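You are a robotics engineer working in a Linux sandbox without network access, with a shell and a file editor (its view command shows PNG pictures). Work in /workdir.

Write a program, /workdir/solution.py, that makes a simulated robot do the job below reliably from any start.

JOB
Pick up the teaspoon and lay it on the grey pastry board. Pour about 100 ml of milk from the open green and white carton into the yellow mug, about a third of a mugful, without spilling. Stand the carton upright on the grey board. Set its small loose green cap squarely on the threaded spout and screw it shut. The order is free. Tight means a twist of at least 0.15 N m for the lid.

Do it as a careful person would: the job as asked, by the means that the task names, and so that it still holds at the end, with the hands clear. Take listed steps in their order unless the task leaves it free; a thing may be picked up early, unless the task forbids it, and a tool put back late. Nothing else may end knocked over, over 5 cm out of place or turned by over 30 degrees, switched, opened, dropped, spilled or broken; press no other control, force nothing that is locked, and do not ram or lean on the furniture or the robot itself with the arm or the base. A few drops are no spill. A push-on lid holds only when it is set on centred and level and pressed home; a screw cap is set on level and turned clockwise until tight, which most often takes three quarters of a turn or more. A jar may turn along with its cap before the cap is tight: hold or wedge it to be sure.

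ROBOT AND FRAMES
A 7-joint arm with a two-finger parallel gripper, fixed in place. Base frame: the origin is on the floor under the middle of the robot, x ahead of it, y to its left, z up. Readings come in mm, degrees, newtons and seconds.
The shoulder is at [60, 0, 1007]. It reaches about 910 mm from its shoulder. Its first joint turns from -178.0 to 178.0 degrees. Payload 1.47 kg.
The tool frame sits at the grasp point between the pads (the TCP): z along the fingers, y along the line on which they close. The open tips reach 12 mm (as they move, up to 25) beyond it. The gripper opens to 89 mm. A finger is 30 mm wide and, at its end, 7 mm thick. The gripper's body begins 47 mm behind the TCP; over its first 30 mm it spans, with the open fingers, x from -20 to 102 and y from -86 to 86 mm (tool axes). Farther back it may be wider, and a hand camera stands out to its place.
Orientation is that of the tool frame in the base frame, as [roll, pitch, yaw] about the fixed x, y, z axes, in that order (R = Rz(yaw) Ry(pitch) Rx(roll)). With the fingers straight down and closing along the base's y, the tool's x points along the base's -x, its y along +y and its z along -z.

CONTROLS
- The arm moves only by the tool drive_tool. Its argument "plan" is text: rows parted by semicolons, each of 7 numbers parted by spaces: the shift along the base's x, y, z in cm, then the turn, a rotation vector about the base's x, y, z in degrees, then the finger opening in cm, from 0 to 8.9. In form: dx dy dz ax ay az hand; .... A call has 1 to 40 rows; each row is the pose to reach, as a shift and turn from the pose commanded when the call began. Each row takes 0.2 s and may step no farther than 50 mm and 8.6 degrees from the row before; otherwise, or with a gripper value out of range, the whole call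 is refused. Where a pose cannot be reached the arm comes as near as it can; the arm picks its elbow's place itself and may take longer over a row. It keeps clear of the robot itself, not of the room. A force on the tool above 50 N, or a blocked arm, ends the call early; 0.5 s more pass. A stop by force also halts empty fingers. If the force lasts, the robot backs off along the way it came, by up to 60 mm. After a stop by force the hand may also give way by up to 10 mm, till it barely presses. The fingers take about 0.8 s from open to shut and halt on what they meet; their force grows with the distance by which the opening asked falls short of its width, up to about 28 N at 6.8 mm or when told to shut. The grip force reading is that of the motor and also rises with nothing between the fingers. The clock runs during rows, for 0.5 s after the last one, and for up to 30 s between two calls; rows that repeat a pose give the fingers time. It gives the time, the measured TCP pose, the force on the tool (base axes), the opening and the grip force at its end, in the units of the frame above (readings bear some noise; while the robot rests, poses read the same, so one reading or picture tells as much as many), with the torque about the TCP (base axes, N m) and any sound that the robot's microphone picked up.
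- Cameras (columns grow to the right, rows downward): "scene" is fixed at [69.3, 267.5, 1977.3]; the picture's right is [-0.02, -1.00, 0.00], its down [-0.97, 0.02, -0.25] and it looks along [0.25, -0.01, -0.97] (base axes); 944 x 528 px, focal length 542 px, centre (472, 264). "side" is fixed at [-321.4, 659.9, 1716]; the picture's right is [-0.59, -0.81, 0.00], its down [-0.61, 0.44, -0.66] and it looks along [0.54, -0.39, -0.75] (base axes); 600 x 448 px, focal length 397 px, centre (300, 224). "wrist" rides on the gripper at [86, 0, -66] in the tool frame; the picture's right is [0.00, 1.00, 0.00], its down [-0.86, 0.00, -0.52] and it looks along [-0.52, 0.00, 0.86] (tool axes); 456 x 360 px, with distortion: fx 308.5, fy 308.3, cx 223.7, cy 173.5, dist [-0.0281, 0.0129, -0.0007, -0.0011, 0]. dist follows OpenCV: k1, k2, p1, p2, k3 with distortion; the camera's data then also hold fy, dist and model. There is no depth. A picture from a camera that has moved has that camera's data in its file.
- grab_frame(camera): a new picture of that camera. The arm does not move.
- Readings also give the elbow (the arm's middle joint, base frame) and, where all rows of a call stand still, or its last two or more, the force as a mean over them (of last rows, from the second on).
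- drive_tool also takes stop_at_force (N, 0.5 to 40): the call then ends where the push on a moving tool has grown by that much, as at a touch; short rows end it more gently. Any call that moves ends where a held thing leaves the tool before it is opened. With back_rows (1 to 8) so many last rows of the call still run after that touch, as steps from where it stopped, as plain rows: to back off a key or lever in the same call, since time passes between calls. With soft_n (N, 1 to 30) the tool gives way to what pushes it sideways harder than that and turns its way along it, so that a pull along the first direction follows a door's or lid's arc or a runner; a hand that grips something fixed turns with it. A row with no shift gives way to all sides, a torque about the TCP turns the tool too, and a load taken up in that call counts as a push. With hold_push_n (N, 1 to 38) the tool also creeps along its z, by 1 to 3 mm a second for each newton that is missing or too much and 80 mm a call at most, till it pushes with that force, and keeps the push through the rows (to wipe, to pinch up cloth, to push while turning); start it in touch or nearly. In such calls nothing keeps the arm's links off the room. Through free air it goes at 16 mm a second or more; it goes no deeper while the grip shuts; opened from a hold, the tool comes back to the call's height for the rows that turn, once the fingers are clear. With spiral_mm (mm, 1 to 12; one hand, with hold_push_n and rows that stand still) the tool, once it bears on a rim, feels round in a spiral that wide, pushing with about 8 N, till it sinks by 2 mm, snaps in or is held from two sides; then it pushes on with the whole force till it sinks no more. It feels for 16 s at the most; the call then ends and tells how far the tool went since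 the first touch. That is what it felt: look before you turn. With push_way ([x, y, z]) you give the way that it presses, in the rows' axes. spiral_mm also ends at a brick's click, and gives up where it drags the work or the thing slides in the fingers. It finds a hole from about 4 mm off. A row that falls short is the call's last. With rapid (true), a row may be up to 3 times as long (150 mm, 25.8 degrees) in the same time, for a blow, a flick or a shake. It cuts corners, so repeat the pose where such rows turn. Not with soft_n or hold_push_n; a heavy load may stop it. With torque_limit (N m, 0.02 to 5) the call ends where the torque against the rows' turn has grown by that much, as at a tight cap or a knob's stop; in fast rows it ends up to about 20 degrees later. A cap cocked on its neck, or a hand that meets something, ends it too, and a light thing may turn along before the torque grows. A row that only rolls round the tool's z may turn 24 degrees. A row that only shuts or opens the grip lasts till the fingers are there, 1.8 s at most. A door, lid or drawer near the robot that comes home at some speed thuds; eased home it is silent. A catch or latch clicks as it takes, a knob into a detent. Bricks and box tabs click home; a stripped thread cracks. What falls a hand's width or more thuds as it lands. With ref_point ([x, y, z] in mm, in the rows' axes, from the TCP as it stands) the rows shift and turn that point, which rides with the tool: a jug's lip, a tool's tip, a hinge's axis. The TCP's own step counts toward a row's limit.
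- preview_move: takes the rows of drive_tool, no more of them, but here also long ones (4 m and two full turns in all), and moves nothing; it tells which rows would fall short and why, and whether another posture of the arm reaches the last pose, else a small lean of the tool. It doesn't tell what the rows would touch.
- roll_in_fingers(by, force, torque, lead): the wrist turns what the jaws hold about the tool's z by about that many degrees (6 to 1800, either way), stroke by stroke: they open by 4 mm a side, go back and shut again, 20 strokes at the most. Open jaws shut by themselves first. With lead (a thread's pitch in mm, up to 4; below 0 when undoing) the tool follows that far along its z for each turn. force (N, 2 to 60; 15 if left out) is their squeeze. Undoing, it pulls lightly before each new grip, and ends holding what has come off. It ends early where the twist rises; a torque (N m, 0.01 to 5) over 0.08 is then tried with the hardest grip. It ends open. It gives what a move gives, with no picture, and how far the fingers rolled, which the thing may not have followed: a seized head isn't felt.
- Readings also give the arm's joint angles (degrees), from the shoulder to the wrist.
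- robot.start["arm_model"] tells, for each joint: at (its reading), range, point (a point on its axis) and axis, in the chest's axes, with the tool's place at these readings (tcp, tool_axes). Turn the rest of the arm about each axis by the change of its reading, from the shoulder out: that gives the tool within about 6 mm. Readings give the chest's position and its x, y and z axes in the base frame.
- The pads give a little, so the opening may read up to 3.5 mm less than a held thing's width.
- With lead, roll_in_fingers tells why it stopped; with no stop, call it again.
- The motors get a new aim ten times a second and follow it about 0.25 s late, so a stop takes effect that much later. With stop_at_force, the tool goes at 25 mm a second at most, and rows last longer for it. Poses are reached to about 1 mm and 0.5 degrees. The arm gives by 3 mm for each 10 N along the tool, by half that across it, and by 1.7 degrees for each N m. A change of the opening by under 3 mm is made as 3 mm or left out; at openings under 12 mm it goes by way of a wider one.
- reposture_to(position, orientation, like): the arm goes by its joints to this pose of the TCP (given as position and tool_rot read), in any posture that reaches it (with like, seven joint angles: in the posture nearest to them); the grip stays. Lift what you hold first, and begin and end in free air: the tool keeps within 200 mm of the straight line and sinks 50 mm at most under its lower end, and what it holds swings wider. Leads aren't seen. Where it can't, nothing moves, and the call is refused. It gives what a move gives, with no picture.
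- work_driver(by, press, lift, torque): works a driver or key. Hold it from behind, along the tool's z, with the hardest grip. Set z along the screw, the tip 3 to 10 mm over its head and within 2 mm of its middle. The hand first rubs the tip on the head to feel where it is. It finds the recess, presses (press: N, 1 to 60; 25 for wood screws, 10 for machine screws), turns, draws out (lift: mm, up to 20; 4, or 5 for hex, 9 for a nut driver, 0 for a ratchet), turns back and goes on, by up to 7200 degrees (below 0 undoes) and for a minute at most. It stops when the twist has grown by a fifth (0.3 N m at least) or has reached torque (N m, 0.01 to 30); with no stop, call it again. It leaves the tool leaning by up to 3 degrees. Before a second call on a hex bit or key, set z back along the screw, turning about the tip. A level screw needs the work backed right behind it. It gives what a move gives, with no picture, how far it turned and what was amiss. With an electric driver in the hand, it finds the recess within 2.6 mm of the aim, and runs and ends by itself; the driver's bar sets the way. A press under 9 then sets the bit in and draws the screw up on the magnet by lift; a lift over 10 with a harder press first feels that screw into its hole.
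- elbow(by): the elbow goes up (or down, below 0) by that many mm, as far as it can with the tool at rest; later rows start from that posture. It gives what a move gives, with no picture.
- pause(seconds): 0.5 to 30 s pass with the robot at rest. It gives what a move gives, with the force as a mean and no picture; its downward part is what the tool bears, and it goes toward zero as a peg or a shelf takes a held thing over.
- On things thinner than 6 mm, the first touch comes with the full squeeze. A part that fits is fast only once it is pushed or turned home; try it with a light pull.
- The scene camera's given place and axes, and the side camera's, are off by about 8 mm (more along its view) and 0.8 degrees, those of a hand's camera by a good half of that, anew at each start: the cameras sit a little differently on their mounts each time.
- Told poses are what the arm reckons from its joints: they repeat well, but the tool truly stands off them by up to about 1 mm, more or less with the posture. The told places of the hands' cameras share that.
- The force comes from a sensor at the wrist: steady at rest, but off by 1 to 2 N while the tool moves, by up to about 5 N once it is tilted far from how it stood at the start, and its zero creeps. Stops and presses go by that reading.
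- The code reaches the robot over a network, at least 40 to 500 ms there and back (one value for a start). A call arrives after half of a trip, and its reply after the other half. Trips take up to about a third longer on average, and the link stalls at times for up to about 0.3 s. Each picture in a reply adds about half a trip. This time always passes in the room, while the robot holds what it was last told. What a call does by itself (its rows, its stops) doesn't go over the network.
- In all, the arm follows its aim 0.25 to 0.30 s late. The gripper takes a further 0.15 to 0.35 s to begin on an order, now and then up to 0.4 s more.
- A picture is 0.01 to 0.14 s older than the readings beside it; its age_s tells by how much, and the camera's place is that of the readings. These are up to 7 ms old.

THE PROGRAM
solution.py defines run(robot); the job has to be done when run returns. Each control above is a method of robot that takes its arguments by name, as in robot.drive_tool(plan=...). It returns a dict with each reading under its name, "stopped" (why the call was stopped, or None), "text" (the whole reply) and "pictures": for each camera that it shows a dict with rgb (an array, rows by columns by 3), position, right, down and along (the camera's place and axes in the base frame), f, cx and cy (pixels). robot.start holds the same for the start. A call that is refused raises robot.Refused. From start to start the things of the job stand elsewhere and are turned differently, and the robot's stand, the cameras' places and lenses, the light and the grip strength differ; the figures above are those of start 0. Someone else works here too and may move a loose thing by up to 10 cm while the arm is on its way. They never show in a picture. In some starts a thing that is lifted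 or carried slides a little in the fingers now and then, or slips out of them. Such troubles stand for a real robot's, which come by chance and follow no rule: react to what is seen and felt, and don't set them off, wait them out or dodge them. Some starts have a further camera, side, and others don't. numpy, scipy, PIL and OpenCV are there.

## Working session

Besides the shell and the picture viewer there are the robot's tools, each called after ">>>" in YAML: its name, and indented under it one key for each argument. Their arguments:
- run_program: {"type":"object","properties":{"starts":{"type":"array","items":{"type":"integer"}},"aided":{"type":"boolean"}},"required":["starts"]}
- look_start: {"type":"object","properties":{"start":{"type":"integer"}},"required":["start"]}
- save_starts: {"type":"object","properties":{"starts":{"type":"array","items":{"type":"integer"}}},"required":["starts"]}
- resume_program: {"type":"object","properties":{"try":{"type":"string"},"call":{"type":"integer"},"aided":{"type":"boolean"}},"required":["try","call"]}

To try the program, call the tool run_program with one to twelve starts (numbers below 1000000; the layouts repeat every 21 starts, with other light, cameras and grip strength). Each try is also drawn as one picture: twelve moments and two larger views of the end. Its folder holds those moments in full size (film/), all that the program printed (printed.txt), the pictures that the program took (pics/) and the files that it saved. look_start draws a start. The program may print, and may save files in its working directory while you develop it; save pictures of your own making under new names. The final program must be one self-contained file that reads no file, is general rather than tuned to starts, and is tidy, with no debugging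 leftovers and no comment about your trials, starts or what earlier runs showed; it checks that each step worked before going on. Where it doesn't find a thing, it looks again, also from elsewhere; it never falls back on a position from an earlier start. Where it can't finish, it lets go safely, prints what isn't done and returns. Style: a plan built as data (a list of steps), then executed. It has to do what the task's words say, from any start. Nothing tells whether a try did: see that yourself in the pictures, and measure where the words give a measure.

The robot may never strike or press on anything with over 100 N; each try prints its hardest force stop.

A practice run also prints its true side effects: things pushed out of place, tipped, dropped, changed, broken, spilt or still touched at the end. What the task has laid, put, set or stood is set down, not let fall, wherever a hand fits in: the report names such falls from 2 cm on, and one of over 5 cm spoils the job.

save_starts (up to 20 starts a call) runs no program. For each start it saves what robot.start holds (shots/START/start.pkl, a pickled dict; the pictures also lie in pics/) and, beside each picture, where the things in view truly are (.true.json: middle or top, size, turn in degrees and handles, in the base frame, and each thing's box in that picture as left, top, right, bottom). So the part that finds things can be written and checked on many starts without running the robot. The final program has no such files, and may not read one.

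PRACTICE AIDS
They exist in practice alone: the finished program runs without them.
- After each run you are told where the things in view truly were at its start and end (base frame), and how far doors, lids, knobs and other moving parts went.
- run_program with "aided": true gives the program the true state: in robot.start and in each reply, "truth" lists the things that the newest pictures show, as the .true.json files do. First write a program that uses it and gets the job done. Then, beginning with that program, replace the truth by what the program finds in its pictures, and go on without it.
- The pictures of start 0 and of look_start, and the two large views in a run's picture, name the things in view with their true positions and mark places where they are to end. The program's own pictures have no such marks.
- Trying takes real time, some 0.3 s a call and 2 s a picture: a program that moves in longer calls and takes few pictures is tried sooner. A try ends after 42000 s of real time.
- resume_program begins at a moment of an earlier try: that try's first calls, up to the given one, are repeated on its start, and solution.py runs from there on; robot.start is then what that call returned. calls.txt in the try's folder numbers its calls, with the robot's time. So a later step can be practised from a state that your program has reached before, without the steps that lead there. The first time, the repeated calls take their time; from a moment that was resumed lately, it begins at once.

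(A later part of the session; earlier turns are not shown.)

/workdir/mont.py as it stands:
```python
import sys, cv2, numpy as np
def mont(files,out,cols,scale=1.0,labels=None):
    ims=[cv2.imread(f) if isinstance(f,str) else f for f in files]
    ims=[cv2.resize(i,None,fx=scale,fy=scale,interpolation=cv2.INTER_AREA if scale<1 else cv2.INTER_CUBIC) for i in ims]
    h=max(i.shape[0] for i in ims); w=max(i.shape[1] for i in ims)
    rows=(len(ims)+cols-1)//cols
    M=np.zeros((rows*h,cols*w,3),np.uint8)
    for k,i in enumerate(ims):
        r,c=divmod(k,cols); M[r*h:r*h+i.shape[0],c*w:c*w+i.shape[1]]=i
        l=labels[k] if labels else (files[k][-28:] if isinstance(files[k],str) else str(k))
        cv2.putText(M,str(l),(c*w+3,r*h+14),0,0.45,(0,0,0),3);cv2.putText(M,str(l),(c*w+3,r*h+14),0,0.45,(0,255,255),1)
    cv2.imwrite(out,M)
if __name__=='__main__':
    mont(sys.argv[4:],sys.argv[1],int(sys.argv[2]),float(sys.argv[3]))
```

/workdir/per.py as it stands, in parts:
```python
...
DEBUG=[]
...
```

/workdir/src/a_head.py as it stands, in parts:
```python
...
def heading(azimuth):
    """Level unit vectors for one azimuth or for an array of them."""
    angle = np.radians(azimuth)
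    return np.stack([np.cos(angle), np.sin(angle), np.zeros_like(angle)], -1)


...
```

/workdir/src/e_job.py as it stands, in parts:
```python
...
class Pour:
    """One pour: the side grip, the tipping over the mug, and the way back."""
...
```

```bash
cd /workdir; cat src/e_job.py
```

```text
# ---------------------------------------------------------------- the job

# Views of the worktop: the point looked at (along, across), the distance, the hand's turn and its lean.
SURVEY = [((400, 20), 480, 90, 31), ((420, 190), 500, 90, 45), ((400, 0), 450, 0, 15), ((400, 30), 450, 170, 5)]
SEARCH = SURVEY + [((330, -40), 520, 90, 31), ((480, 40), 520, 60, 35), ((170, 0), 500, 90, 31),
                   ((-100, 0), 500, 90, 31)]


class Job:
    """What is known of the scene, and the steps that change it. A step that fails may be run again."""

    def __init__(self, robot):
        self.robot = robot
        self.arm = Arm(robot)
        self.correction = np.zeros(6)
        self.worktop_pictures = []
        self.board = self.along = None
        self.carton = self.printed = self.mug = self.spoon = self.cap = None
        self.carton_weights = []
        self.milk = 0.0
        self.cap_turned = None
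        self.put_back = None

    # ---- places and looking

    def place(self, along, across, z):
        return at_height(self.board + along * heading(self.along) + across * heading(self.along + 90), z)

    def on_site(self, point):
        return np.array([(point - self.board) @ heading(self.along + angle) for angle in (0, 90)])

    def on_board(self, point, margin=0.0):
        return (np.abs(self.on_site(point)) < np.array([BOARD_LENGTH, BOARD_WIDTH]) / 2 - margin).all()

    def floor_at(self, point):
        return BOARD_TOP if self.on_board(point) else WORKTOP

    def view(self):
        return View(self.arm.picture(), self.correction)

    def camera_pose(self, target, distance, azimuth, lean):
        axes = hand_axes(azimuth, lean)
        return self.arm.pulled_in(target - axes @ (distance * CAMERA_SIGHT + CAMERA_PLACE), axes), axes

    def travel(self, position, axes, step=45.0):
        """Go to a pose; a long way leads over everything that stands on the worktop."""
        if level_distance(position, self.arm.position) > 90:
            self.arm.rise(CLEAR_HEIGHT)
            if position[2] < CLEAR_HEIGHT:
                self.arm.move(self.arm.pulled_in(at_height(position, CLEAR_HEIGHT), axes), axes, step)
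        self.arm.move(position, axes, step)

    def look(self, target, distance, azimuth=None, lean=CAMERA_LEAN, keep=False):
        """Aim the hand's camera at the target. Kept pictures serve to calibrate it."""
        azimuth = self.arm.outward(target) if azimuth is None else azimuth
        self.travel(*self.camera_pose(target, distance, azimuth, lean))
        picture = self.arm.picture()
        if keep:
            self.worktop_pictures.append(picture)
        return View(picture, self.correction)

    def search(self, name, finder):
        """Look from one place after another until the finder, given a view and its aim, has a result."""
        for spot, distance, hand_turn, lean in SEARCH:
            target = self.place(*spot, WORKTOP)
            found = finder(self.look(target, distance, self.along + hand_turn, lean), target)
            if found is not None:
                return found
        raise Failed(f"the {name} is nowhere in sight")

    def calibrate(self):
        correction = calibrate_hand_camera(self.worktop_pictures[-8:], self.place(370, 50, WORKTOP))
        if correction is None:
            raise Failed("the hand camera's pictures of the worktop do not agree")
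        self.correction = correction

    def let_go(self):
        """Set down whatever is held and lift the hand clear."""
        put_back, self.put_back = self.put_back, None
        if put_back:
            put_back()
        self.arm.rise(CLEAR_HEIGHT)

    def set_down(self, expected, step, force):
        """Lower the held thing until it stands. A touch felt too high up has to come a second time."""
        touched = np.inf
        for _ in range(4):
            if not self.arm.lower_to_touch(expected - 16, step, force):
                return
            height = self.arm.position[2]
            if height < expected + 6 or height > touched - 4:
                return
            touched = height

    # ---- the board and the first survey

    def overviews(self):
        yield from (View(self.robot.start["pictures"][name]) for name in self.fixed_cameras())
        for azimuth in (0, 40, 80, -40, -80):
            target = at_height(self.arm.shoulder + 450 * heading(azimuth), WORKTOP)
            self.arm.unfold(*self.camera_pose(target, 560, azimuth, CAMERA_LEAN))
            yield self.view()

    def fixed_cameras(self):
        return [name for name in ("scene", "side") if name in self.robot.start["pictures"]]

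    def locate_board(self):
        self.arm.rise(WORKTOP + 435)
        for view in self.overviews():
            score, middle, along = find_board(view, self.arm.shoulder + 250 * heading(0), 600, range(0, 180, 5))
            if score < 0.6:
                continue
            along = nearest_angle(along, self.arm.outward(middle) - 90, 180)
            self.arm.unfold(*self.camera_pose(middle + 40 * heading(along), 520, along + 90, CAMERA_LEAN))
            picture = self.arm.picture()
            score, middle, along = find_board(View(picture), middle, 100, along + np.arange(-10, 11))
            if score > 1.1:
                self.board, self.along, self.worktop_pictures = middle, along, [picture]
                return
        raise Failed("the board is nowhere in sight")

    def survey(self):
        del self.worktop_pictures[1:]
        for spot, distance, hand_turn, lean in SURVEY:
            self.look(self.place(*spot, WORKTOP), distance, self.along + hand_turn, lean, keep=True)
        self.calibrate()
        views = [View(picture, self.correction) for picture in self.worktop_pictures]
        _, self.board, self.along = find_board(views[0], self.board, 30, self.along + np.arange(-4, 5))
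        middle = self.place(400, 50, WORKTOP)
        for view in views[1:]:
            self.carton = self.carton or find_carton(view, middle, 280, WORKTOP)
            self.mug = find_mug(view, middle, 280) if self.mug is None else self.mug
            self.cap = find_cap(view, middle, 280, WORKTOP) if self.cap is None else self.cap
        if self.carton:
            self.printed = printed_side(views, *self.carton)

    # ---- the carton, from above

    def hover_over_carton(self):
        """Hold the open hand over the carton, squared to it, and see that it is there."""
        self.arm.opening = OPEN
        for _ in range(5):
            self.carton = self.carton or self.search(
                "carton", lambda view, target: find_carton(view, target, 300, WORKTOP))
            foot, side = self.carton
            azimuth = nearest_angle(side, self.arm.outward(foot), 90)
            hover = at_height(foot, CLEAR_HEIGHT)
            lean = next((angle for angle in (30, 40, 50)
                         if self.arm.within_reach(hover + 10 * UP, hand_axes(azimuth, angle))), 60)
            self.travel(hover, hand_axes(azimuth, lean))
            self.carton = find_carton(self.view(), foot, 130, self.floor_at(foot))
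            if self.carton and level_distance(self.carton[0], foot) < 10:
                return self.carton[0], nearest_angle(self.carton[1], azimuth, 90), lean
        raise Failed("the carton cannot be made out from above")

    def carton_is_placed(self):
        foot, side = self.carton
        return (level_distance(foot, self.place(*CARTON_PLACE, 0)) < 35
                and abs(nearest_angle(side - self.along - SIDE_GRIP_TURN, 0, 90)) < 15)

    def stand_carton(self):
        """Take the carton by its top and stand it on the board, a printed face toward the later side grip."""
        arm = self.arm
        foot, azimuth, lean = self.hover_over_carton()
        if self.carton_is_placed():
            return
        axes = hand_axes(azimuth, lean)
        arm.move(at_height(foot, CLEAR_HEIGHT), axes)
        self.put_back = lambda: self.release_carton_top(None)
        arm.move(foot + TOP_GRIP_HEIGHT * UP, step=12, stop_at_force=6)
        empty = arm.weigh()
        self.put_back = lambda: self.release_carton_top(self.floor_at(arm.position))
        arm.grip(CARTON_OPENING)
        arm.move(arm.position + 60 * UP, step=15)
        weight = arm.weigh() - empty
        if weight < 1.5:
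            self.put_back = lambda: self.release_carton_top(None)
            raise Failed("the carton did not come up")
        self.carton_weights.append(weight)

        carrying = WORKTOP + 355
        goal = self.place(*CARTON_PLACE, carrying)
        faces_print = self.printed is None or abs(nearest_angle(self.printed - azimuth, 0, 180)) < 45
        goal_azimuth = self.along + SIDE_GRIP_TURN + (0 if faces_print else 90)
        self.carton, self.printed = None, self.along + SIDE_GRIP_TURN
        arm.move(at_height(foot, CLEAR_HEIGHT), step=25)
        arm.move(arm.pulled_in(at_height(foot, carrying), axes), step=25)
        along, across = self.on_site(arm.position)
        if across > 10:
            arm.move(self.place(along, 0, carrying), step=30)
        arm.move(goal, hand_axes(goal_azimuth, lean), step=30, spin=6)
        self.let_go()
        self.carton = at_height(goal, BOARD_TOP), goal_azimuth
        self.hover_over_carton()
        if not self.carton_is_placed():
            raise Failed("the carton does not stand where it should")

    def release_carton_top(self, floor):
        if floor is not None:
            standing = floor + TOP_GRIP_HEIGHT
            self.arm.move(at_height(self.arm.position, min(self.arm.position[2], standing + 40)), step=25)
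            self.set_down(standing, 4, 3)
        self.arm.grip(OPEN)

    # ---- the spoon

    def look_into_mug(self):
        """Measure the mug from straight above, and return that view."""
        for _ in range(4):
            if self.mug is None:
                self.mug = self.search("mug", lambda view, target: find_mug(view, target, 300))
            expected = self.mug
            view = self.look(expected, 190, keep=True)
            self.mug = find_mug(view, expected, 130)
            if self.mug is not None and level_distance(self.mug, expected) < 15:
                return view
            self.worktop_pictures.pop()
        raise Failed("the mug cannot be made out from above")

    def sight_spoon(self, near, half):
        """The spoon that lies flat near this point, seen from straight above."""
        z = self.floor_at(near) + 5
        beside_carton = self.carton and level_distance(near, self.carton[0]) < 190
        return find_spoon(self.look(at_height(near, z), 410 if beside_carton else 220), near, half, z)

    def spoon_is_laid(self):
        middle, direction = self.spoon
        return middle[2] < MUG_RIM and all(
            self.on_board(middle + end * heading(direction)) for end in (-SPOON_HALF, SPOON_HALF))

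    def stray_spoon(self, view, target):
        found = find_spoon(view, target, 220, WORKTOP + 5)
        return found and self.sight_spoon(found[0], 25)

    def lay_spoon(self):
        arm = self.arm
        self.spoon = find_spoon(self.look_into_mug(), self.mug, 50, MUG_RIM + 7)
        on_mug = self.spoon is not None
        if not on_mug:
            self.spoon = self.sight_spoon(self.place(*SPOON_PLACE, 0), 80) or self.search("spoon", self.stray_spoon)
            if self.spoon_is_laid():
                return
        middle, direction = self.spoon
        axes = hand_axes(nearest_angle(direction, self.along + 150, 180))
        arm.opening = SPOON_OPENING
        if on_mug:
            shift = np.clip((self.mug - middle) @ heading(direction), -20, 20)
            grasp = at_height(middle + shift * heading(direction), MUG_RIM + TIP_REACH - 2.5)
            self.travel(grasp + 70 * UP, axes)
            seen = spot_mug(self.view(), self.mug, 40)
            if seen is None or level_distance(seen, self.mug) > 6:
                raise Failed("the mug is no longer where it was")
        else:
            grasp = at_height(middle, self.floor_at(middle) + TIP_REACH + 1)
            self.travel(grasp + 70 * UP, axes)
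        arm.move(grasp + 25 * UP)
        arm.move(grasp, step=6, stop_at_force=3)
        self.put_back = lambda: self.release_small(grasp[2], SPOON_OPENING)
        arm.grip(SHUT)
        self.lift_small("spoon", 3, 14, SPOON_OPENING)

        laid = self.place(*SPOON_PLACE, BOARD_TOP + TIP_REACH)
        self.put_back = lambda: self.release_small(laid[2], SPOON_OPENING, laid)
        self.travel(laid + 45 * UP, hand_axes(self.along + 180), step=35)
        self.let_go()
        self.check_spoon(laid, 60)

    def check_spoon(self, near, half):
        found = self.sight_spoon(near, half)
        self.spoon = found or self.spoon
        if not (found and self.spoon_is_laid()):
            raise Failed("the spoon does not lie on the board")

    def lift_small(self, name, least, most, opening):
        """Lift the spoon or the cap a little, if the fingers' opening shows that they hold it."""
        for lift in (0, 45):
            if lift:
                self.arm.follow(self.arm.line(self.arm.position + lift * UP, self.arm.axes, 12, 8))
            if not least < self.arm.width < most:
                if self.arm.width < least:
                    self.put_back = lambda: self.arm.grip(opening)
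                raise Failed(f"the {name} is not in the fingers")

    def release_small(self, height, opening, place=None):
        if self.arm.width > 2:
            if place is not None:
                self.travel(at_height(place, height + 25), self.arm.axes, step=35)
            self.set_down(height, 2.5, 2.5)
        self.arm.grip(opening)

    # ---- the milk

    def pour_milk(self):
        if self.milk >= MILK_LEAST:
            return
        if find_spoon(self.look_into_mug(), self.mug, 30, MUG_RIM + 7) and self.milk == 0:
            self.lay_spoon()
            self.look_into_mug()
        self.calibrate()
        self.mug = find_mug(View(self.worktop_pictures[-1], self.correction), self.mug, 15)
        if self.mug is None:
            raise Failed("the mug cannot be made out from above")
        self.stand_carton()
        before = self.milk
        by_flow, by_weight = Pour(self).run(MILK_WANTED - before)
        self.let_go()
        self.look_into_mug()
        by_level = milk_volume(self.look(self.mug, 150, lean=12), self.mug)
        if by_level is not None:
            self.milk = np.median([before + by_flow, before + by_weight, by_level])
        print(f"milk in the mug: about {self.milk:.0f} ml")
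        DEBUG.append(('milk',by_flow,by_weight,by_level))
        if self.milk < MILK_LEAST:
            raise Failed("there is too little milk in the mug")

    # ---- the cap

    def centre_from_both_sides(self, point, z, roll, finder):
        """The mean of two sightings half a turn apart, which is free of the camera's errors.
        The hand ends over the point with its last joint at the given angle."""
        sightings = []
        for wanted in (roll - 180 * np.sign(roll), roll):
< truncated lines 324-335 >
...t from the mug and the carton."""
        obstacles = [(self.mug, MUG_RADIUS), (self.mug + 45 * heading(self.along), 15), (self.carton[0], 50)]

        def clearance(azimuth):
            gaps = []
            for middle, radius in obstacles:
                x, y = ((middle - point) @ heading(azimuth + angle) for angle in (0, 90))
                gaps.append(np.hypot(max(-40 - x, x - 105, 0), max(abs(y) - 70, 0)) - radius)
            return min(*gaps, 30)

        outward = self.arm.outward(point)
        return max((outward + sign * angle for angle in range(30, 151, 10) for sign in (1, -1)), key=clearance)

    def pick_up_cap(self):
        arm = self.arm
        arm.opening = CAP_OPENING
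        if self.cap is None:
            self.cap = self.search("cap", lambda view, target: find_cap(view, target, 260, WORKTOP))
        expected = self.cap
        floor = self.floor_at(expected)
        beside_carton = level_distance(expected, self.carton[0]) < 170
        self.cap = find_cap(self.look(at_height(expected, floor), 410 if beside_carton else 260), expected, 130, floor)
        if self.cap is None:
            raise Failed("the cap is no longer where it was")
        azimuth = self.free_azimuth(self.cap)
        if beside_carton:
            self.travel(at_height(self.cap, CLEAR_HEIGHT), hand_axes(azimuth))
        else:
            self.travel(at_height(self.cap, floor + 125), hand_axes(azimuth))
            self.cap = self.centre_from_both_sides(
                self.cap, floor + 125, arm.roll, lambda view: find_cap(view, arm.position, 60, floor))
            if self.cap is None:
                raise Failed("the cap is no longer where it was")
        grasp = at_height(self.cap, floor + TIP_REACH + 1.5)
        arm.move(grasp + 45 * UP)
        seen = find_cap(self.view(), grasp, 40, floor)
        if seen is None or level_distance(seen, grasp) > 4:
            raise Failed("the cap is no longer where it was")
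        arm.move(grasp + 15 * UP)
        arm.move(grasp, step=4, stop_at_force=3)
        self.put_back = lambda: self.release_small(grasp[2], CAP_OPENING, grasp)
        arm.grip(SHUT)
        self.lift_small("cap", 23, 30, CAP_OPENING)

    def set_cap_on(self):
        arm = self.arm
        if self.cap_turned is not None:
            return
        self.hover_over_carton()
        if not self.on_board(self.carton[0], 50):
            self.stand_carton()
        self.pick_up_cap()
        foot = self.spout_foot()
        seated = foot[2] + CARTON_HEIGHT + TIP_REACH - 3
        arm.move(at_height(foot, seated + 18), self.upright_axes(), step=20)
        if not (23 < arm.width < 30 and arm.lower_to_touch(seated - 12, 2, 3)):
            raise Failed("the cap did not meet the spout")
        arm.hold_still(3, hold_push_n=8, spiral_mm=4)
        turned, _ = arm.twist(150, 8, hold_push_n=8, torque_limit=0.1)
        self.cap_turned, self.carton = turned, (at_height(arm.position, foot[2]), self.carton[1])
        self.put_back = lambda: arm.grip(CAP_OPENING)
        self.let_go()

    def spout_foot(self):
        """With the cap in hand, find the carton's axis and wind the hand back for screwing."""
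        def finder(view):
            found = find_carton(view, self.arm.position, 130, BOARD_TOP)
            self.carton = found or self.carton
            return found and found[0]

        for _ in range(3):
            foot = self.carton[0]
            self.travel(at_height(foot, CLEAR_HEIGHT + 5), hand_axes(self.arm.outward(foot) - 20), step=35)
            foot = self.centre_from_both_sides(foot, CLEAR_HEIGHT + 5, -155, finder)
            if foot is not None:
                return foot
        raise Failed("the spout cannot be made out")

    def tighten_cap(self):
        """Grip the cap anew, clear of the carton, and turn it while pressing the carton onto the board."""
        arm = self.arm
        press, reseated = CAP_PRESS, False
        for _ in range(6):
            self.grip_cap_on_spout()
            arm.hold_still(6, hold_push_n=press)
            turned, stopped = arm.twist(200, 5, hold_push_n=press, torque_limit=CAP_TORQUE)
            self.cap_turned += turned
            tight = stopped or abs(arm.reading["ft_torque"][2]) > 0.17
            if tight and self.cap_turned < 190 and not reseated:
                arm.twist(-self.cap_turned - 30, 8, hold_push_n=press / 2)
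                arm.hold_still(3, hold_push_n=8, spiral_mm=4)
                self.cap_turned, reseated, tight = 0.0, True, False
            if self.cap_turned > 450:
                press = CAP_PRESS + 7
            self.let_go()
            if tight:
                return
        raise Failed("the cap does not come tight")

    def sight_capped_carton(self):
        foot = self.carton[0]
        self.arm.opening = CAP_OPENING
        view = self.look(foot + CARTON_HEIGHT * UP, 170)
        if find_carton(view, foot, 130, foot[2]):
            self.cap_turned = self.cap = None
            raise Failed("the cap is not on the spout")
        found = find_capped_carton(view, foot, 130, foot[2])
        if found is None:
            raise Failed("the capped carton cannot be made out")
        if level_distance(found, foot) > 3:
            self.carton = found, self.carton[1]

    def grip_cap_on_spout(self):
        arm = self.arm
        self.sight_capped_carton()
        foot = self.carton[0]
        grasp = foot + (CARTON_HEIGHT + TIP_REACH - 4.5) * UP
        arm.move(grasp + 35 * UP, hand_axes(arm.outward(foot) + 100))
        self.put_back = lambda: arm.grip(CAP_OPENING)
        arm.move(grasp, step=8, stop_at_force=4)
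        arm.grip(SHUT)
        if not 23 < arm.width < 30:
            raise Failed("the cap is not in the fingers")

    def screw_cap(self):
        self.set_cap_on()
        self.tighten_cap()

    def check_all(self):
        try:
            self.check_spoon(self.spoon[0], 110)
        except Failed:
            self.lay_spoon()
        self.sight_capped_carton()
        if not self.on_board(self.carton[0], 35):
            raise Failed("the carton does not stand on the board")


class Pour:
    """One pour: the side grip, the tipping over the mug, and the way back."""

    def __init__(self, job):
        self.job, self.arm = job, job.arm
        self.foot, side = job.carton
        self.azimuth = nearest_angle(side, job.along + SIDE_GRIP_TURN, 90)
        self.slide = np.zeros(4)
        self.print = None
        self.tilt = 0.0

    def held(self, grip_point, axes):
        """The tool's pose that puts the carton's axis through the point, however it has slid in the fingers."""
        turned = axes @ turn([0, 1, 0], -self.slide[3])
        return grip_point - SIDE_GRIP_SHORT * axes[:, 2] - turned @ self.slide[:3], turned

    def standing(self, lift=0.0, back=0.0):
        point = self.foot + (SIDE_GRIP_HEIGHT + lift) * UP - back * heading(self.azimuth)
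        return self.held(point, hand_axes(self.azimuth, 90))

    def tipped(self, tilt, lift=0.0):
        """The lip a little short of the mug's middle, as low as the carton's underside allows."""
        across = heading(self.job.along + 90)
        tip = turn(heading(self.job.along), -tilt)
        lip = tip @ ((CARTON_HEIGHT - SIDE_GRIP_HEIGHT) * UP + SPOUT_RADIUS * across)
        underside = (np.linspace(0, CARTON_ROOF + 1, 50)[:, None] * UP - SIDE_GRIP_HEIGHT * UP
                     + CARTON_HALF * across) @ tip.T - lip
        short = 14.0
        floor = np.where(underside @ across - short > -MUG_RADIUS - 11, MUG_RIM + 7, WORKTOP + 25)
        lip_place = at_height(self.job.mug - short * across, np.max(floor - underside[:, 2]) + lift)
        return self.held(lip_place - lip, tip @ hand_axes(self.job.along, 90))

    def staged(self):
        return at_height(self.tipped(70)[0], WORKTOP + 185), self.held(self.foot, hand_axes(self.job.along, 90))[1]

    def track(self):
        slide = self.print.slide(self.job.view(), self.arm.position, self.arm.axes)
        if slide is None or np.abs(slide).max() > 16:
            raise Failed("the carton has slid too far in the fingers")
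        moved, self.slide = np.abs(slide - self.slide).max() > 1.5, slide
        return moved

    def tip_to(self, tilt, rows, wait=0):
        path = [self.tipped(self.tilt)] * wait + [self.tipped(self.tilt + share * (tilt - self.tilt))
                                                  for share in eased(rows)]
        self.tilt = tilt
        stop = self.arm.follow(path)
        if stop:
            raise Failed(f"the tipping was stopped ({stop})")

    def run(self, amount):
        """Pour so many ml. Returns the amount as measured during the flow, and as weighed afterwards."""
        job, arm = self.job, self.arm
        position, axes = self.standing(back=105)
        arm.move(at_height(position, CLEAR_HEIGHT), hand_axes(self.azimuth, 50))
        arm.move(position + 90 * UP, axes)
        arm.move(position)
        before = {name: View(arm.picture(name)) for name in job.fixed_cameras()}
        job.put_back = self.withdraw
        arm.move(self.standing(back=45)[0], step=25)
        arm.move(self.standing()[0], step=10, stop_at_force=5)
        empty = arm.weigh()
        arm.grip(CARTON_OPENING)
        self.print = Print(job.view(), arm.position, arm.axes)
        job.put_back = self.stand_again
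        arm.move(self.standing(lift=45)[0], step=12)
        full = arm.weigh()
        if full - empty < 1.2:
            raise Failed("the carton did not come up")
        self.track()
        job.carton_weights.append(full - empty)
        onset = self.onset(np.mean(job.carton_weights))

        arm.move(*self.staged(), step=25, spin=4)
        shifts = (mug_shift(view, View(arm.picture(name)), job.mug) for name, view in before.items())
        if next((shift for shift in shifts if shift is not None), 0) > 6:
            raise Failed("the mug has been moved")
        self.track()
        self.tilt = min(onset - 15, 72)
        arm.move(*self.tipped(self.tilt, lift=15), step=10, spin=5)
        self.track()
        arm.move(*self.tipped(self.tilt), step=6, spin=2)
        self.tip_to(onset - 7, 8)
        while self.track():
            self.tip_to(self.tilt, 3)
        job.carton_weights = []
        by_flow = self.flow(amount, onset)
        self.right_carton()
        return by_flow, (full - arm.weigh()) * ML_PER_NEWTON

    @staticmethod
    def onset(weight):
        """The tilt at which the milk reaches the lip, from the carton's shape."""
        milk = (weight - EMPTY_CARTON_WEIGHT) * ML_PER_NEWTON
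        return np.interp(milk, [150, 340, 480, 640, 770, 835, 900], [97, 91, 86, 81, 76, 71, 61])

    def flow(self, amount, onset):
        """Tip further whenever the stream thins. The force sensor shifts with every move, so the flow
        is read from the loss of weight during each hold and carried over the short moves between."""
        job, arm = self.job, self.arm
        before, earlier, tilt, rows = job.milk, 0.0, onset, 8
        while tilt < 125:
            self.tip_to(tilt, rows)
            began, readings = arm.reading["clock"] - 0.7, []
            while True:
                load = arm.weigh(0.5) * ML_PER_NEWTON
                readings.append((arm.reading["clock"], load))
                if len(readings) < 3:
                    continue
                clocks, loads = np.array(readings).T
                rate = -np.polyfit(clocks, loads, 1)[0]
                latest = -np.polyfit(clocks[-3:], loads[-3:], 1)[0]
                rate = rate if earlier > 0 or rate > 1.2 else 0.0
                poured = earlier + rate * (clocks[-1] - began)
                job.milk = before + poured
                wait = (amount - poured) / max(latest, 1.0) - 0.8
                DEBUG.append(('flow',tilt,clocks[-1],loads[-1],rate,latest,poured))
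                if wait < 2:
                    wait = max(wait, 0)
                    self.tip_to(tilt - 13, 4, wait=round(wait / 0.2))
                    job.milk += max(latest, 0) * (wait + 0.8)
                    return job.milk - before
                if latest < 6 or len(readings) > 8:
                    break
            earlier = poured + rate * 0.7
            tilt, rows = tilt + np.clip((min(10, 3 + (amount - poured) / 5) - latest) / 4.5, 0.6, 2.0), 4
        raise Failed("the carton has run dry")

    def right_carton(self):
        """From wherever the carton is, bring it upright over its place."""
        if self.tilt:
            if self.tilt > 78:
                self.tip_to(min(self.tilt - 5, 78), 4)
            self.arm.hold_still(3)
            self.arm.move(*self.staged(), step=10, spin=5)
            self.tilt = 0.0
        if level_distance(self.arm.position, self.foot) > 40:
            self.arm.move(self.standing(lift=73)[0], self.standing()[1], step=25, spin=4)
            self.arm.move(*self.standing(lift=45), step=15)

    def stand_again(self):
        self.right_carton()
        slide = self.print.slide(self.job.view(), self.arm.position, self.arm.axes)
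        if slide is not None:
            self.slide = slide
            self.arm.move(*self.standing(lift=25), step=12, spin=3)
        self.job.set_down(self.standing()[0][2], 4, 2.5)
        self.withdraw()

    def withdraw(self):
        arm = self.arm
        arm.grip(OPEN)
        backed = at_height(self.foot - 112 * heading(self.azimuth), arm.position[2])
        arm.move(arm.position - 60 * heading(self.azimuth), step=20)
        arm.move(at_height(backed, self.foot[2] + 195), hand_axes(self.azimuth, 90))
        arm.move(at_height(backed, CLEAR_HEIGHT), hand_axes(self.azimuth, 50))
        arm.move(at_height(self.foot, CLEAR_HEIGHT), hand_axes(self.azimuth + 45, CAMERA_LEAN))


# The steps in their order: what each does, the method that does it, and how often it may be tried.
PLAN = [
    ("find the board", Job.locate_board, 2),
    ("survey the worktop", Job.survey, 2),
    ("stand the carton on the board", Job.stand_carton, 5),
    ("lay the spoon on the board", Job.lay_spoon, 5),
    ("pour the milk", Job.pour_milk, 6),
    ("screw the cap on", Job.screw_cap, 6),
    ("check the result", Job.check_all, 2),
]


def carry_out(job, name, step, tries):
    """Run a step until it has worked. After each try, whatever is held is set down."""
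    for _ in range(tries):
        worked = True
        for action in (step, Job.let_go):
            try:
                action(job)
            except (Failed, job.robot.Refused) as trouble:
                print(f"{name}: {trouble}")
                worked = False
        if worked:
            return True
    return False


def run(robot):
    warnings.filterwarnings("ignore", message="Gimbal lock")
    job = Job(robot)
    for index, (name, step, tries) in enumerate(PLAN):
        if not carry_out(job, name, step, tries):
            print("not done: " + "; ".join(entry[0] for entry in PLAN[index:]))
            return
    print("all done")
```

```bash
cd /workdir; sed -n 315,342p src/e_job.py; echo ------; cat dev.py; echo -----; cat e7.py | head -120; cat mk.sh; nproc; free -g
```

```text
            raise Failed("there is too little milk in the mug")

    # ---- the cap

    def centre_from_both_sides(self, point, z, roll, finder):
        """The mean of two sightings half a turn apart, which is free of the camera's errors.
        The hand ends over the point with its last joint at the given angle."""
        sightings = []
        for wanted in (roll - 180 * np.sign(roll), roll):
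            self.arm.move(at_height(point, z), turn(UP, self.arm.roll - wanted) @ self.upright_axes())
            found = finder(self.view())
            if found is None or level_distance(found, point) > 12:
                return None
            sightings.append(found)
        return np.mean(sightings, 0) if level_distance(*sightings) < 6 else None

    def upright_axes(self):
        return hand_axes(azimuth_of(self.arm.axes[:, 1]) + 90)

    def free_azimuth(self, point):
        """The hand's direction, at a low grip, that keeps its body farthest from the mug and the carton."""
        obstacles = [(self.mug, MUG_RADIUS), (self.mug + 45 * heading(self.along), 15), (self.carton[0], 50)]

        def clearance(azimuth):
            gaps = []
            for middle, radius in obstacles:
                x, y = ((middle - point) @ heading(azimuth + angle) for angle in (0, 90))
                gaps.append(np.hypot(max(-40 - x, x - 105, 0), max(abs(y) - 70, 0)) - radius)
------
import pickle, numpy as np, glob, cv2
from scipy.spatial.transform import Rotation as Rot
from mont import mont
np.set_printoptions(precision=1,suppress=True,linewidth=170)
def pics(d):
    out=[]
    with open(f'/workdir/runs/{d}/pics.pkl','rb') as f:
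        while True:
            try: out.append(pickle.load(f))
            except EOFError: return out
def tag(P,t,c='wrist'): return [p for p in P if p['tag']==t and p['cam']==c]
def log(d): return pickle.load(open(f'/workdir/runs/{d}/log.pkl','rb'))
def bgr(p): return p['rgb'][...,::-1].copy()
RUNS=sorted([d.split('/')[-1] for d in glob.glob('/workdir/runs/01[01]_start*') if not d.endswith('.png')],key=lambda s:int(s.split('start')[1]))
def sheet(t,out,k=-1,cols=4,scale=1.0,cam='wrist',runs=None):
    L=[(d,tag(pics(d),t,cam)) for d in runs or RUNS]; L=[(d,p[k]) for d,p in L if p]
    mont([bgr(p) for d,p in L],out,cols,scale,[d+' '+t for d,p in L])
-----
def quiet(*a): pass
SH=np.array([60,0,1007.])
def stretch(p,R):
    w=p-247*R[:,2]-SH; ax=w@R[:,2]; return np.hypot(np.linalg.norm(w-ax*R[:,2])-76,ax)
def view_pose(t,dist,a,lean):
    R=down(a,lean); p=t-dist*(R@[-0.5165,0,0.8563])-R@[86,0,-66]
    while stretch(p,R)>620: p=p-5*unit((p-SH)*[1,1,0])
    return p,R
class Spy:
    def __init__(s,r): s.r=r; s.start=r.start; s.T=truth(r.start); s.n=0; s.rel=None; s.log=[]; s.Refused=r.Refused
    def __getattr__(s,k):
        def f(**kw):
            r=getattr(s.r,k)(**kw); s.n+=1; T=truth(r)
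            s.log.append((s.n,k,{a:b for a,b in r.items() if a!='pictures'}))
            held='gripper_force' in r and r['gripper_force']>5
            for n in ('teaspoon','milk carton','mug','lid','pastry board'):
                if n in T and n in s.T and 'position' in r:
                    d=np.array(T[n]['centre'])-s.T[n]['centre']
                    if np.abs(d).max()>3 and n!=s.holding: print('  !! moved',n,d,T[n]['yaw']-s.T[n]['yaw'],'call',s.n,r['clock'],'tcp-thing',np.round(np.array(r['position'])-s.T[n]['centre']))
            if 'position' in r and s.holding in T and r['gripper_force']>5:
                rel=Rot.from_euler('xyz',r['tool_rot'],degrees=True).as_matrix().T@(np.array(T[s.holding]['centre'])-r['position'])
                if s.rel is not None and np.abs(rel-s.rel).max()>2.5: print('  !! slid',s.holding,np.round(rel-s.rel),'tilt',T[s.holding]['tilt'],'w',r['gripper_width'],'call',s.n,'z',r['position'][2]); s.rel=rel
                if s.rel is None: s.rel=rel
            elif 'position' in r and r['gripper_force']<5: s.rel=None
            if 'position' in r: s.T.update(T)
            ex={a:b for a,b in r.items() if a not in KNOWN and a!='taken' and 'changed by as much' not in str(b) and 'torque grew' not in str(b)}
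            if ex: print('  ??',s.n,r.get('clock'),ex)
            return r
        return f
def run(robot):
    import warnings; warnings.simplefilter('ignore'); robot=Spy(robot); robot.holding=None
    try: job(robot)
    finally: pickle.dump(robot.log,open('log.pkl','wb'))
def job(robot):
    h=H(robot); M=Model(robot.start); T=robot.T
    def go(*a,**k): h.sync(); return h.go(*a,**k)
    def pic(tag,c='wrist'):
        r=robot.grab_frame(camera=c); p=dict(r['pictures'][c]); p['tcp'],p['R']=h.meas(); p['truth']=truth(r); p['cam']=c; p['tag']=tag; p['width']=h.last['gripper_width']
        pickle.dump(p,open('pics.pkl','ab'))
    ua=T['mug']['yaw']; u=hdir(ua); v=hdir(ua+90); o=np.array(T['pastry board']['centre']); o[2]=0
    W=lambda a,b,z:o+a*u+b*v+z*Z
    xy=lambda n:np.array(T[n]['centre'])*[1,1,0]
    def repost(p,R,q=None):
        az=np.arctan2(p[1]-250*R[1,2],p[0]-250*R[0,2]-60); q0=np.r_[az,np.radians(q or [0,0,90,0,90,0])]
        q,e=M.ik(p,R,q0,q0); h.repost(p,R,np.degrees(q))
    go(np.r_[h.p[:2],1280])
    repost(*view_pose(W(60,0,845),520,ua+90,31)); pic('s1')
    for k,(t,d,a,l) in enumerate([((400,40),480,90,31),((400,0),450,0,15),((400,30),450,170,5)]):
        go(*view_pose(W(*t,845),d,ua+a,l)); pic('s%d'%(k+2))
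    # carton to the board
    for k in range(3):
        c=xy('milk carton'); az=np.degrees(np.arctan2(c[1],c[0]-60)); a=az+(T['milk carton']['yaw']-az+45)%90-45
        lean=next((l for l in (30,40,50) if stretch(c+1165*Z,down(a,l))<625),60)
        go(c+1150*Z,down(a,lean)); pic('carton')
        if np.abs(c-xy('milk carton')).max()>2: continue
        go(c+1042*Z,step=25,stop_at_force=6); pic('carton_in')
        if np.abs(c-xy('milk carton')).max()<=2: break
        go(c+1150*Z)
    f0=h.pause(1)['mean force'][2]; robot.holding='milk carton'; h.grip(0); w=h.last['gripper_width']
    go(c+1160*Z,step=25); f1=h.pause(1)['mean force'][2]; print('carton lean',lean,'width',w,h.last['gripper_force'],'weight %.2f'%(f0-f1),T['milk carton']['foot_top_z'],T['milk carton']['tilt']); pic('carton_up')
    cu,cv=(c-o)@u,(c-o)@v
    if cv>20: go(W(cu,10,1160),step=30)
    go(W(120,0,1160),down(ua+90,lean),step=30); go(W(120,0,1075),step=30); quiet('  over',T['milk carton']['foot_top_z'],T['milk carton']['tilt'],h.last['gripper_width'])
    go(W(120,0,1035),step=5,ease=False,stop_at_force=3); h.grip(8.9); go(W(120,0,1160)); robot.holding=None; pic('carton_set'); quiet('  set',xy('milk carton')-W(120,0,0),T['milk carton']['yaw']-ua)
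    # spoon
    for k in range(3):
        s=xy('teaspoon'); a=T['teaspoon']['yaw']+180; sz=T['teaspoon']['centre'][2]
        go(W(330,20,1150),down(ua+135),o=2.4); go(s+1030*Z,down(a)); pic('spoon')
        if np.abs(s-xy('teaspoon')).max()>2: continue
        go(s+990*Z); pic('spoon2'); go(s+(sz+16)*Z,step=10,stop_at_force=3); pic('spoon_in')
        if np.abs(s-xy('teaspoon')).max()<=2: break
        go(s+1030*Z)
    robot.holding='teaspoon'; h.grip(0); w=h.last['gripper_width']; go(s+1000*Z,step=15); pic('spoon_up'); quiet('spoon',w,T['teaspoon']['foot_top_z'],T['teaspoon']['tilt'])
    go(W(330,20,1130)); go(W(-70,20,1130)); go(W(-70,20,900)); pic('spoon_over'); quiet('  over',T['teaspoon']['foot_top_z'],T['teaspoon']['tilt'],h.last['gripper_width'])
    go(W(-70,20,868),step=3,ease=False,stop_at_force=2.5); z=h.p[2]; h.grip(2.4); go(h.p+100*Z); robot.holding=None; pic('spoon_set'); quiet('  set',z,xy('teaspoon')-W(-70,20,0),T['teaspoon']['foot_top_z'])
    go(W(-70,20,1150),o=8.9)
    def mugxy(): return xy('mug')-19.5*hdir(T['mug']['yaw'])
    go(W(330,20,1150),down(ua+90,20)); go(*view_pose(mugxy()+929*Z,190,ua+90,28)); pic('mug'); go(W(330,20,1180)); go(W(20,0,1200),down(ua+45,40))
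    # pour
    Rs=frameR(Z,u); repost(W(0,0,1150),Rs,[20,0,110,-70,100,140]); pic('side1'); pic('mug_ref','scene')
    c=xy('milk carton'); go(c-100*u+1040*Z); pic('side2'); go(c-80*u+957*Z); pic('side3')
    c=xy('milk carton'); c=c-7*u; go(c+957*Z,step=15,stop_at_force=5); pic('side_in'); f0=h.pause(1)['mean force'][2]; robot.holding='milk carton'; h.grip(0); pic('side_grip')
    go(c+1000*Z,step=15); f1=h.pause(1)['mean force'][2]; pic('side_up'); print('side weight %.2f'%(f0-f1),T['milk carton']['foot_top_z'],T['milk carton']['tilt'])
    vol=((f0-f1)/9.81*1000-30)/1.03; th0=np.interp(vol,[150,340,480,640,770,835,900],[96,90,85,80,75,70,60])
    def pose(th):
        R=rv(u,-th); lip=R@(128*Z+10*v); m=mugxy()
        s=np.linspace(-105,116,50)[:,None]; B=(s*Z+34.5*v)@R.T-lip; x=B@v-14
        z=max((np.where(x>-50,929+7,845+25)-B[:,2]).max(),945)
        return m-14*v+z*Z-lip, R@Rs
    p,R=pose(th0-15); go(np.r_[p[:2],1030],step=25); pic('stage','scene')
    pic('stage_w'); go(pose(50)[0]+25*Z,pose(50)[1],step=10,dstep=5); pic('tilted','scene'); pic('tilted_w')
    if 'side' in robot.start['pictures']: pic('tilted','side')
    go(np.r_[h.p[:2],1030],Rs,step=10,dstep=5); go(c+1000*Z,step=25); f2=h.pause(1)['mean force'][2]; quiet('  poured %.2f'%(f2-f1),T['milk carton']['foot_top_z'],T['milk carton']['tilt'])
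    go(c+945*Z,step=5,ease=False,stop_at_force=2.5); h.grip(8.9); go(c-80*u+957*Z,step=25); robot.holding=None; go(c-100*u+1180*Z)
    repost(W(120,0,1220),down(ua+90,20)); go(W(330,20,1170)); go(*view_pose(mugxy()+929*Z,190,ua+90,28)); pic('level')
    # cap
    for k in range(3):
        s=xy('lid'); go(s+1010*Z,down(ua+135),o=4.5); pic('cap'); 
        if np.abs(s-xy('lid')).max()>2: continue
        go(s+920*Z); pic('cap2'); go(s+871*Z,step=10,stop_at_force=3); pic('cap_in')
        if np.abs(s-xy('lid')).max()<=2: break
        go(s+1010*Z)
    robot.holding='lid'; h.grip(0); w=h.last['gripper_width']; pic('cap_grip'); go(s+920*Z); pic('cap_up'); go(s+1150*Z); c=xy('milk carton')
    az=np.degrees(np.arctan2(c[1],c[0]-60))
    go(c+1160*Z,down(az)); pic('spout0'); go(c+1160*Z,down(az+160)); pic('spout1')
    quiet('cap',w,h.last['gripper_width'],np.array(T['lid']['centre'])-h.last['position'],T['lid']['tilt'],h.last['joint angles'])
    c=xy('milk carton'); off=xy('lid')-np.array(h.last['position'])*[1,1,0]
    go(c-off+1122*Z); pic('spout2'); go(c-off+1095*Z,step=2,ease=False,stop_at_force=3)
    def sh(t):
        r=h.last; a,b=T['lid'],T['milk carton']
        print('  ',t,r['position'][2],r['wrist_force'],r['ft_torque'][2],round(r['joint angles'][6]),(r['stopped'] or '')[:30],'| cap',np.array(a['centre'])-b['centre'],a['tilt'],'box',b['yaw'],b['tilt'],'rel',(b['yaw']-a['yaw'])%360)
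    sh('touch')
    h.path([(h.p,h.R,0)]*3,hold_push_n=8,spiral_mm=4); sh('spiral')
    h.go(R=rv(-Z,150)@h.R,dstep=8,ease=False,hold_push_n=8,torque_limit=0.1)
    h.path([(h.p,h.R,0)]*6,hold_push_n=25)
    h.go(R=rv(-Z,160)@h.R,dstep=4,ease=False,hold_push_n=25,torque_limit=0.2); sh('tight')
    h.grip(4.5); go(h.p+60*Z); pic('end')
cat kin.py explib.py $1 > solution.py
2
               total        used        free      shared  buff/cache   available
Mem:               3           0           3           0           0           3
Swap:              0           0           0
```

```bash
cd /workdir; cat truthlib.py mont.py; ls runs | tail -30; ls runs/011_start2; cat runs/011_start2/printed.txt | tail -30
```

```text
import pickle, json, numpy as np, os
def load(i):
    s=pickle.load(open(f'/workdir/shots/{i}/start.pkl','rb'))
    T={}
    for c in ['scene','wrist','side']:
        f=f'/workdir/shots/{i}/pics/000_{c}.true.json'
        if os.path.exists(f):
            for th in json.load(open(f))['things']: T.setdefault(th['name'],th)
    return s,T
def frame(T):
    a=np.radians(T['mug']['yaw']); u=np.array([np.cos(a),np.sin(a)]); v=np.array([-u[1],u[0]])
    return np.array(T['pastry board']['centre'][:2]),u,v
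import sys, cv2, numpy as np
def mont(files,out,cols,scale=1.0,labels=None):
    ims=[cv2.imread(f) if isinstance(f,str) else f for f in files]
    ims=[cv2.resize(i,None,fx=scale,fy=scale,interpolation=cv2.INTER_AREA if scale<1 else cv2.INTER_CUBIC) for i in ims]
    h=max(i.shape[0] for i in ims); w=max(i.shape[1] for i in ims)
    rows=(len(ims)+cols-1)//cols
    M=np.zeros((rows*h,cols*w,3),np.uint8)
    for k,i in enumerate(ims):
        r,c=divmod(k,cols); M[r*h:r*h+i.shape[0],c*w:c*w+i.shape[1]]=i
        l=labels[k] if labels else (files[k][-28:] if isinstance(files[k],str) else str(k))
        cv2.putText(M,str(l),(c*w+3,r*h+14),0,0.45,(0,0,0),3);cv2.putText(M,str(l),(c*w+3,r*h+14),0,0.45,(0,255,255),1)
    cv2.imwrite(out,M)
if __name__=='__main__':
    mont(sys.argv[4:],sys.argv[1],int(sys.argv[2]),float(sys.argv[3]))
003_start0
004_start1
005_start1
006_start1
007_start1
008_start1
009_start1
010_start0
010_start19
010_start3
010_start5
011_start10
011_start11
011_start12
011_start13
011_start14
011_start15
011_start2
011_start4
011_start6
011_start7
011_start8
011_start9
012_start13
012_start4
012_start5
calls.txt
film
film.png
log.pkl
pics
pics.pkl
printed.txt
solution.py
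carton lean 30 width 65.3 27.2 weight 4.04 [961.0, 1194.0] 0
  !! slid milk carton [-43.  -0.   6.] tilt 0 w 65.7 call 61 z 1001.0
side weight 0.29 [852.0, 1085.0] 0
  !! slid lid [-0.  1. -6.] tilt 1 w 26.8 call 95 z 1159.4
   touch 1100.7 [0.0, 0.2, 0.3] 0.0 -160 stopped in row 14: the force o | cap [ -1.   0. 117.] 0 box 135.0 0 rel 53.0
  ?? 100 206.8 {'the tool went since the first touch': [0.4, -0.4, -0.1]}
   spiral 1100.6 [0.4, -0.2, 7.3] -0.02 -160  | cap [ -1.   0. 117.] 0 box 135.0 0 rel 52.0
   tight 1094.5 [0.1, 0.0, 5.6] 0.0 28 stopped in row 11: the torque  | cap [  0.   0. 115.] 0 box 114.0 0 rel 219.0
```

```bash
cd /workdir; cat > src/w_dev.py <<'EOF'

# ======================================================== DEV WRAPPER
import pickle, sys, time, traceback
np.set_printoptions(precision=1, suppress=True, linewidth=170)
def _truth(r):
    t = r.get('truth') or []
    if isinstance(t, dict): t = t.get('things', sum((v if isinstance(v, list) else v.get('things', []) for v in t.values()), []))
    return {x['name']: x for x in t}
def _stack():
    f = sys._getframe(2); out = []
    while f:
        if f.f_code.co_name in ('carry_out',): break
        out.append(f.f_code.co_name); f = f.f_back
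    return '<'.join(o for o in out if o not in ('picture', 'follow', '<lambda>', '<genexpr>', '<dictcomp>'))
class Spy:
    def __init__(s, r):
        s.r = r; s.start = r.start; s.Refused = r.Refused; s.T = _truth(r.start); s.n = 0; s.log = []; s.last = r.start; s.rel = None
        for c, p in r.start['pictures'].items(): s.keep(p, c, 'start', r.start)
    def keep(s, p, c, tag, r):
        p = dict(p); p.update(cam=c, tag=tag, n=s.n, truth=dict(s.T), tcp=s.last['position'], rot=s.last['tool_rot'], width=s.last['gripper_width'])
        pickle.dump(p, open('pics.pkl', 'ab'))
    def __getattr__(s, k):
        def f(**kw):
            st = _stack(); dbg = [d for d in DEBUG if not (isinstance(d, tuple) and isinstance(d[0], np.ndarray))]; del DEBUG[:]
            for d in dbg:
                if isinstance(d, tuple) and d[0] in ('milk', 'flow'): print('  ', d[0], np.round(np.array(d[1:], float), 1))
            try: r = getattr(s.r, k)(**kw)
            except s.Refused as e:
                print('  REFUSED', s.n, k, st, e); raise
            s.n += 1; T = _truth(r)
            s.log.append(dict(n=s.n, k=k, stack=st, kw=kw, debug=dbg, r={a: b for a, b in r.items() if a != 'pictures'}))
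            if 'position' in r: s.last = r
            held = s.last['gripper_force'] > 5
            if 'position' in r:
                R = Rotation.from_euler('xyz', r['tool_rot'], degrees=True).as_matrix()
                for n in ('teaspoon', 'milk carton', 'mug', 'lid', 'pastry board'):
                    if n in T and n in s.T and not held and 'grip<' not in st:
                        d = np.array(T[n]['centre']) - s.T[n]['centre']
                        if np.abs(d).max() > 3 and (n in s.seen_free): print('  !! moved', n, d, 'call', s.n, st)
                s.seen_free = {n for n in T} if not held else set()
                if r['stopped'] and not any(x in st for x in ('lower_to_touch', 'twist')): print('  stop', s.n, st, r['stopped'][:110])
                if r.get('heard'): print('  heard', s.n, st, r['heard'])
            s.T.update(T)
            if k == 'grab_frame': s.keep(r['pictures'][kw['camera']], kw['camera'], st, r)
            hook = globals().get('HOOK')
            return hook(s, k, st, kw, r) if hook else r
        return f
    seen_free = set()
if DRY:
    Pour.onset = staticmethod(lambda w: 80.0)
    def _flow(self, amount, onset):
        self.job.milk += amount
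        return amount
    Pour.flow = _flow
    _mv = milk_volume
    milk_volume = lambda view, mug: 100.0
_carry = carry_out
def carry_out(job, name, step, tries):
    ok = _carry(job, name, step, tries)
    s = job.robot; T = s.T; msg = ''
    try:
        if T:
            if job.carton: msg += ' carton %s' % (job.carton[0] - T['milk carton']['centre'])[:2]
            if job.mug is not None: msg += ' mug %s' % (job.mug - T['mug']['centre'] + 19.5 * heading(T['mug']['yaw']))[:2]
            if job.spoon: msg += ' spoon %s' % (job.spoon[0] - T['teaspoon']['centre'])[:2]
    except Exception as e: msg += repr(e)
    print('[%d %.0fs] %s %s%s' % (s.n, s.last['clock'], name, 'ok' if ok else 'FAILED', msg), 'turned %.0f' % job.cap_turned if job.cap_turned else '')
    return ok
_run = run
def run(robot):
    spy = Spy(robot)
    try: _run(spy)
    finally: pickle.dump(spy.log, open('log.pkl', 'wb'))
EOF
cat > build.sh <<'EOF'
#!/bin/bash
# build.sh dry|wet|final [extra file]
cd /workdir
if [ "$1" = final ]; then cat src/a_head.py src/b_view.py src/c_find.py src/d_arm.py src/e_job.py | grep -v DEBUG > solution.py
else
 cat src/a_head.py src/b_view.py src/c_find.py src/d_arm.py src/e_job.py > solution.py
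 if [ "$1" = dry ]; then echo "DRY = True" >> solution.py; else echo "DRY = False" >> solution.py; fi
 cat src/w_dev.py $2 >> solution.py
fi
cat src/a_head.py src/b_view.py src/c_find.py > per.py
python3 -c "import solution" && python3 -m pyflakes solution.py 2>/dev/null | head
EOF
chmod +x build.sh; grep -n "def truth" -A8 explib.py; grep -n "DEBUG\[" src/*.py
```

```text
48:def truth(r): return {t['name']:t for t in r['truth']}
src/c_find.py:91:    DEBUG.append((DEBUG[-3],share))
src/w_dev.py:24:            st = _stack(); dbg = [d for d in DEBUG if not (isinstance(d, tuple) and isinstance(d[0], np.ndarray))]; del DEBUG[:]
```

```bash
cd /workdir; sed -i 's/DEBUG.append((DEBUG\[-3\],share))/DEBUG.append(("mug",share))/' src/c_find.py; ./build.sh dry
```

```text
(no output)
```

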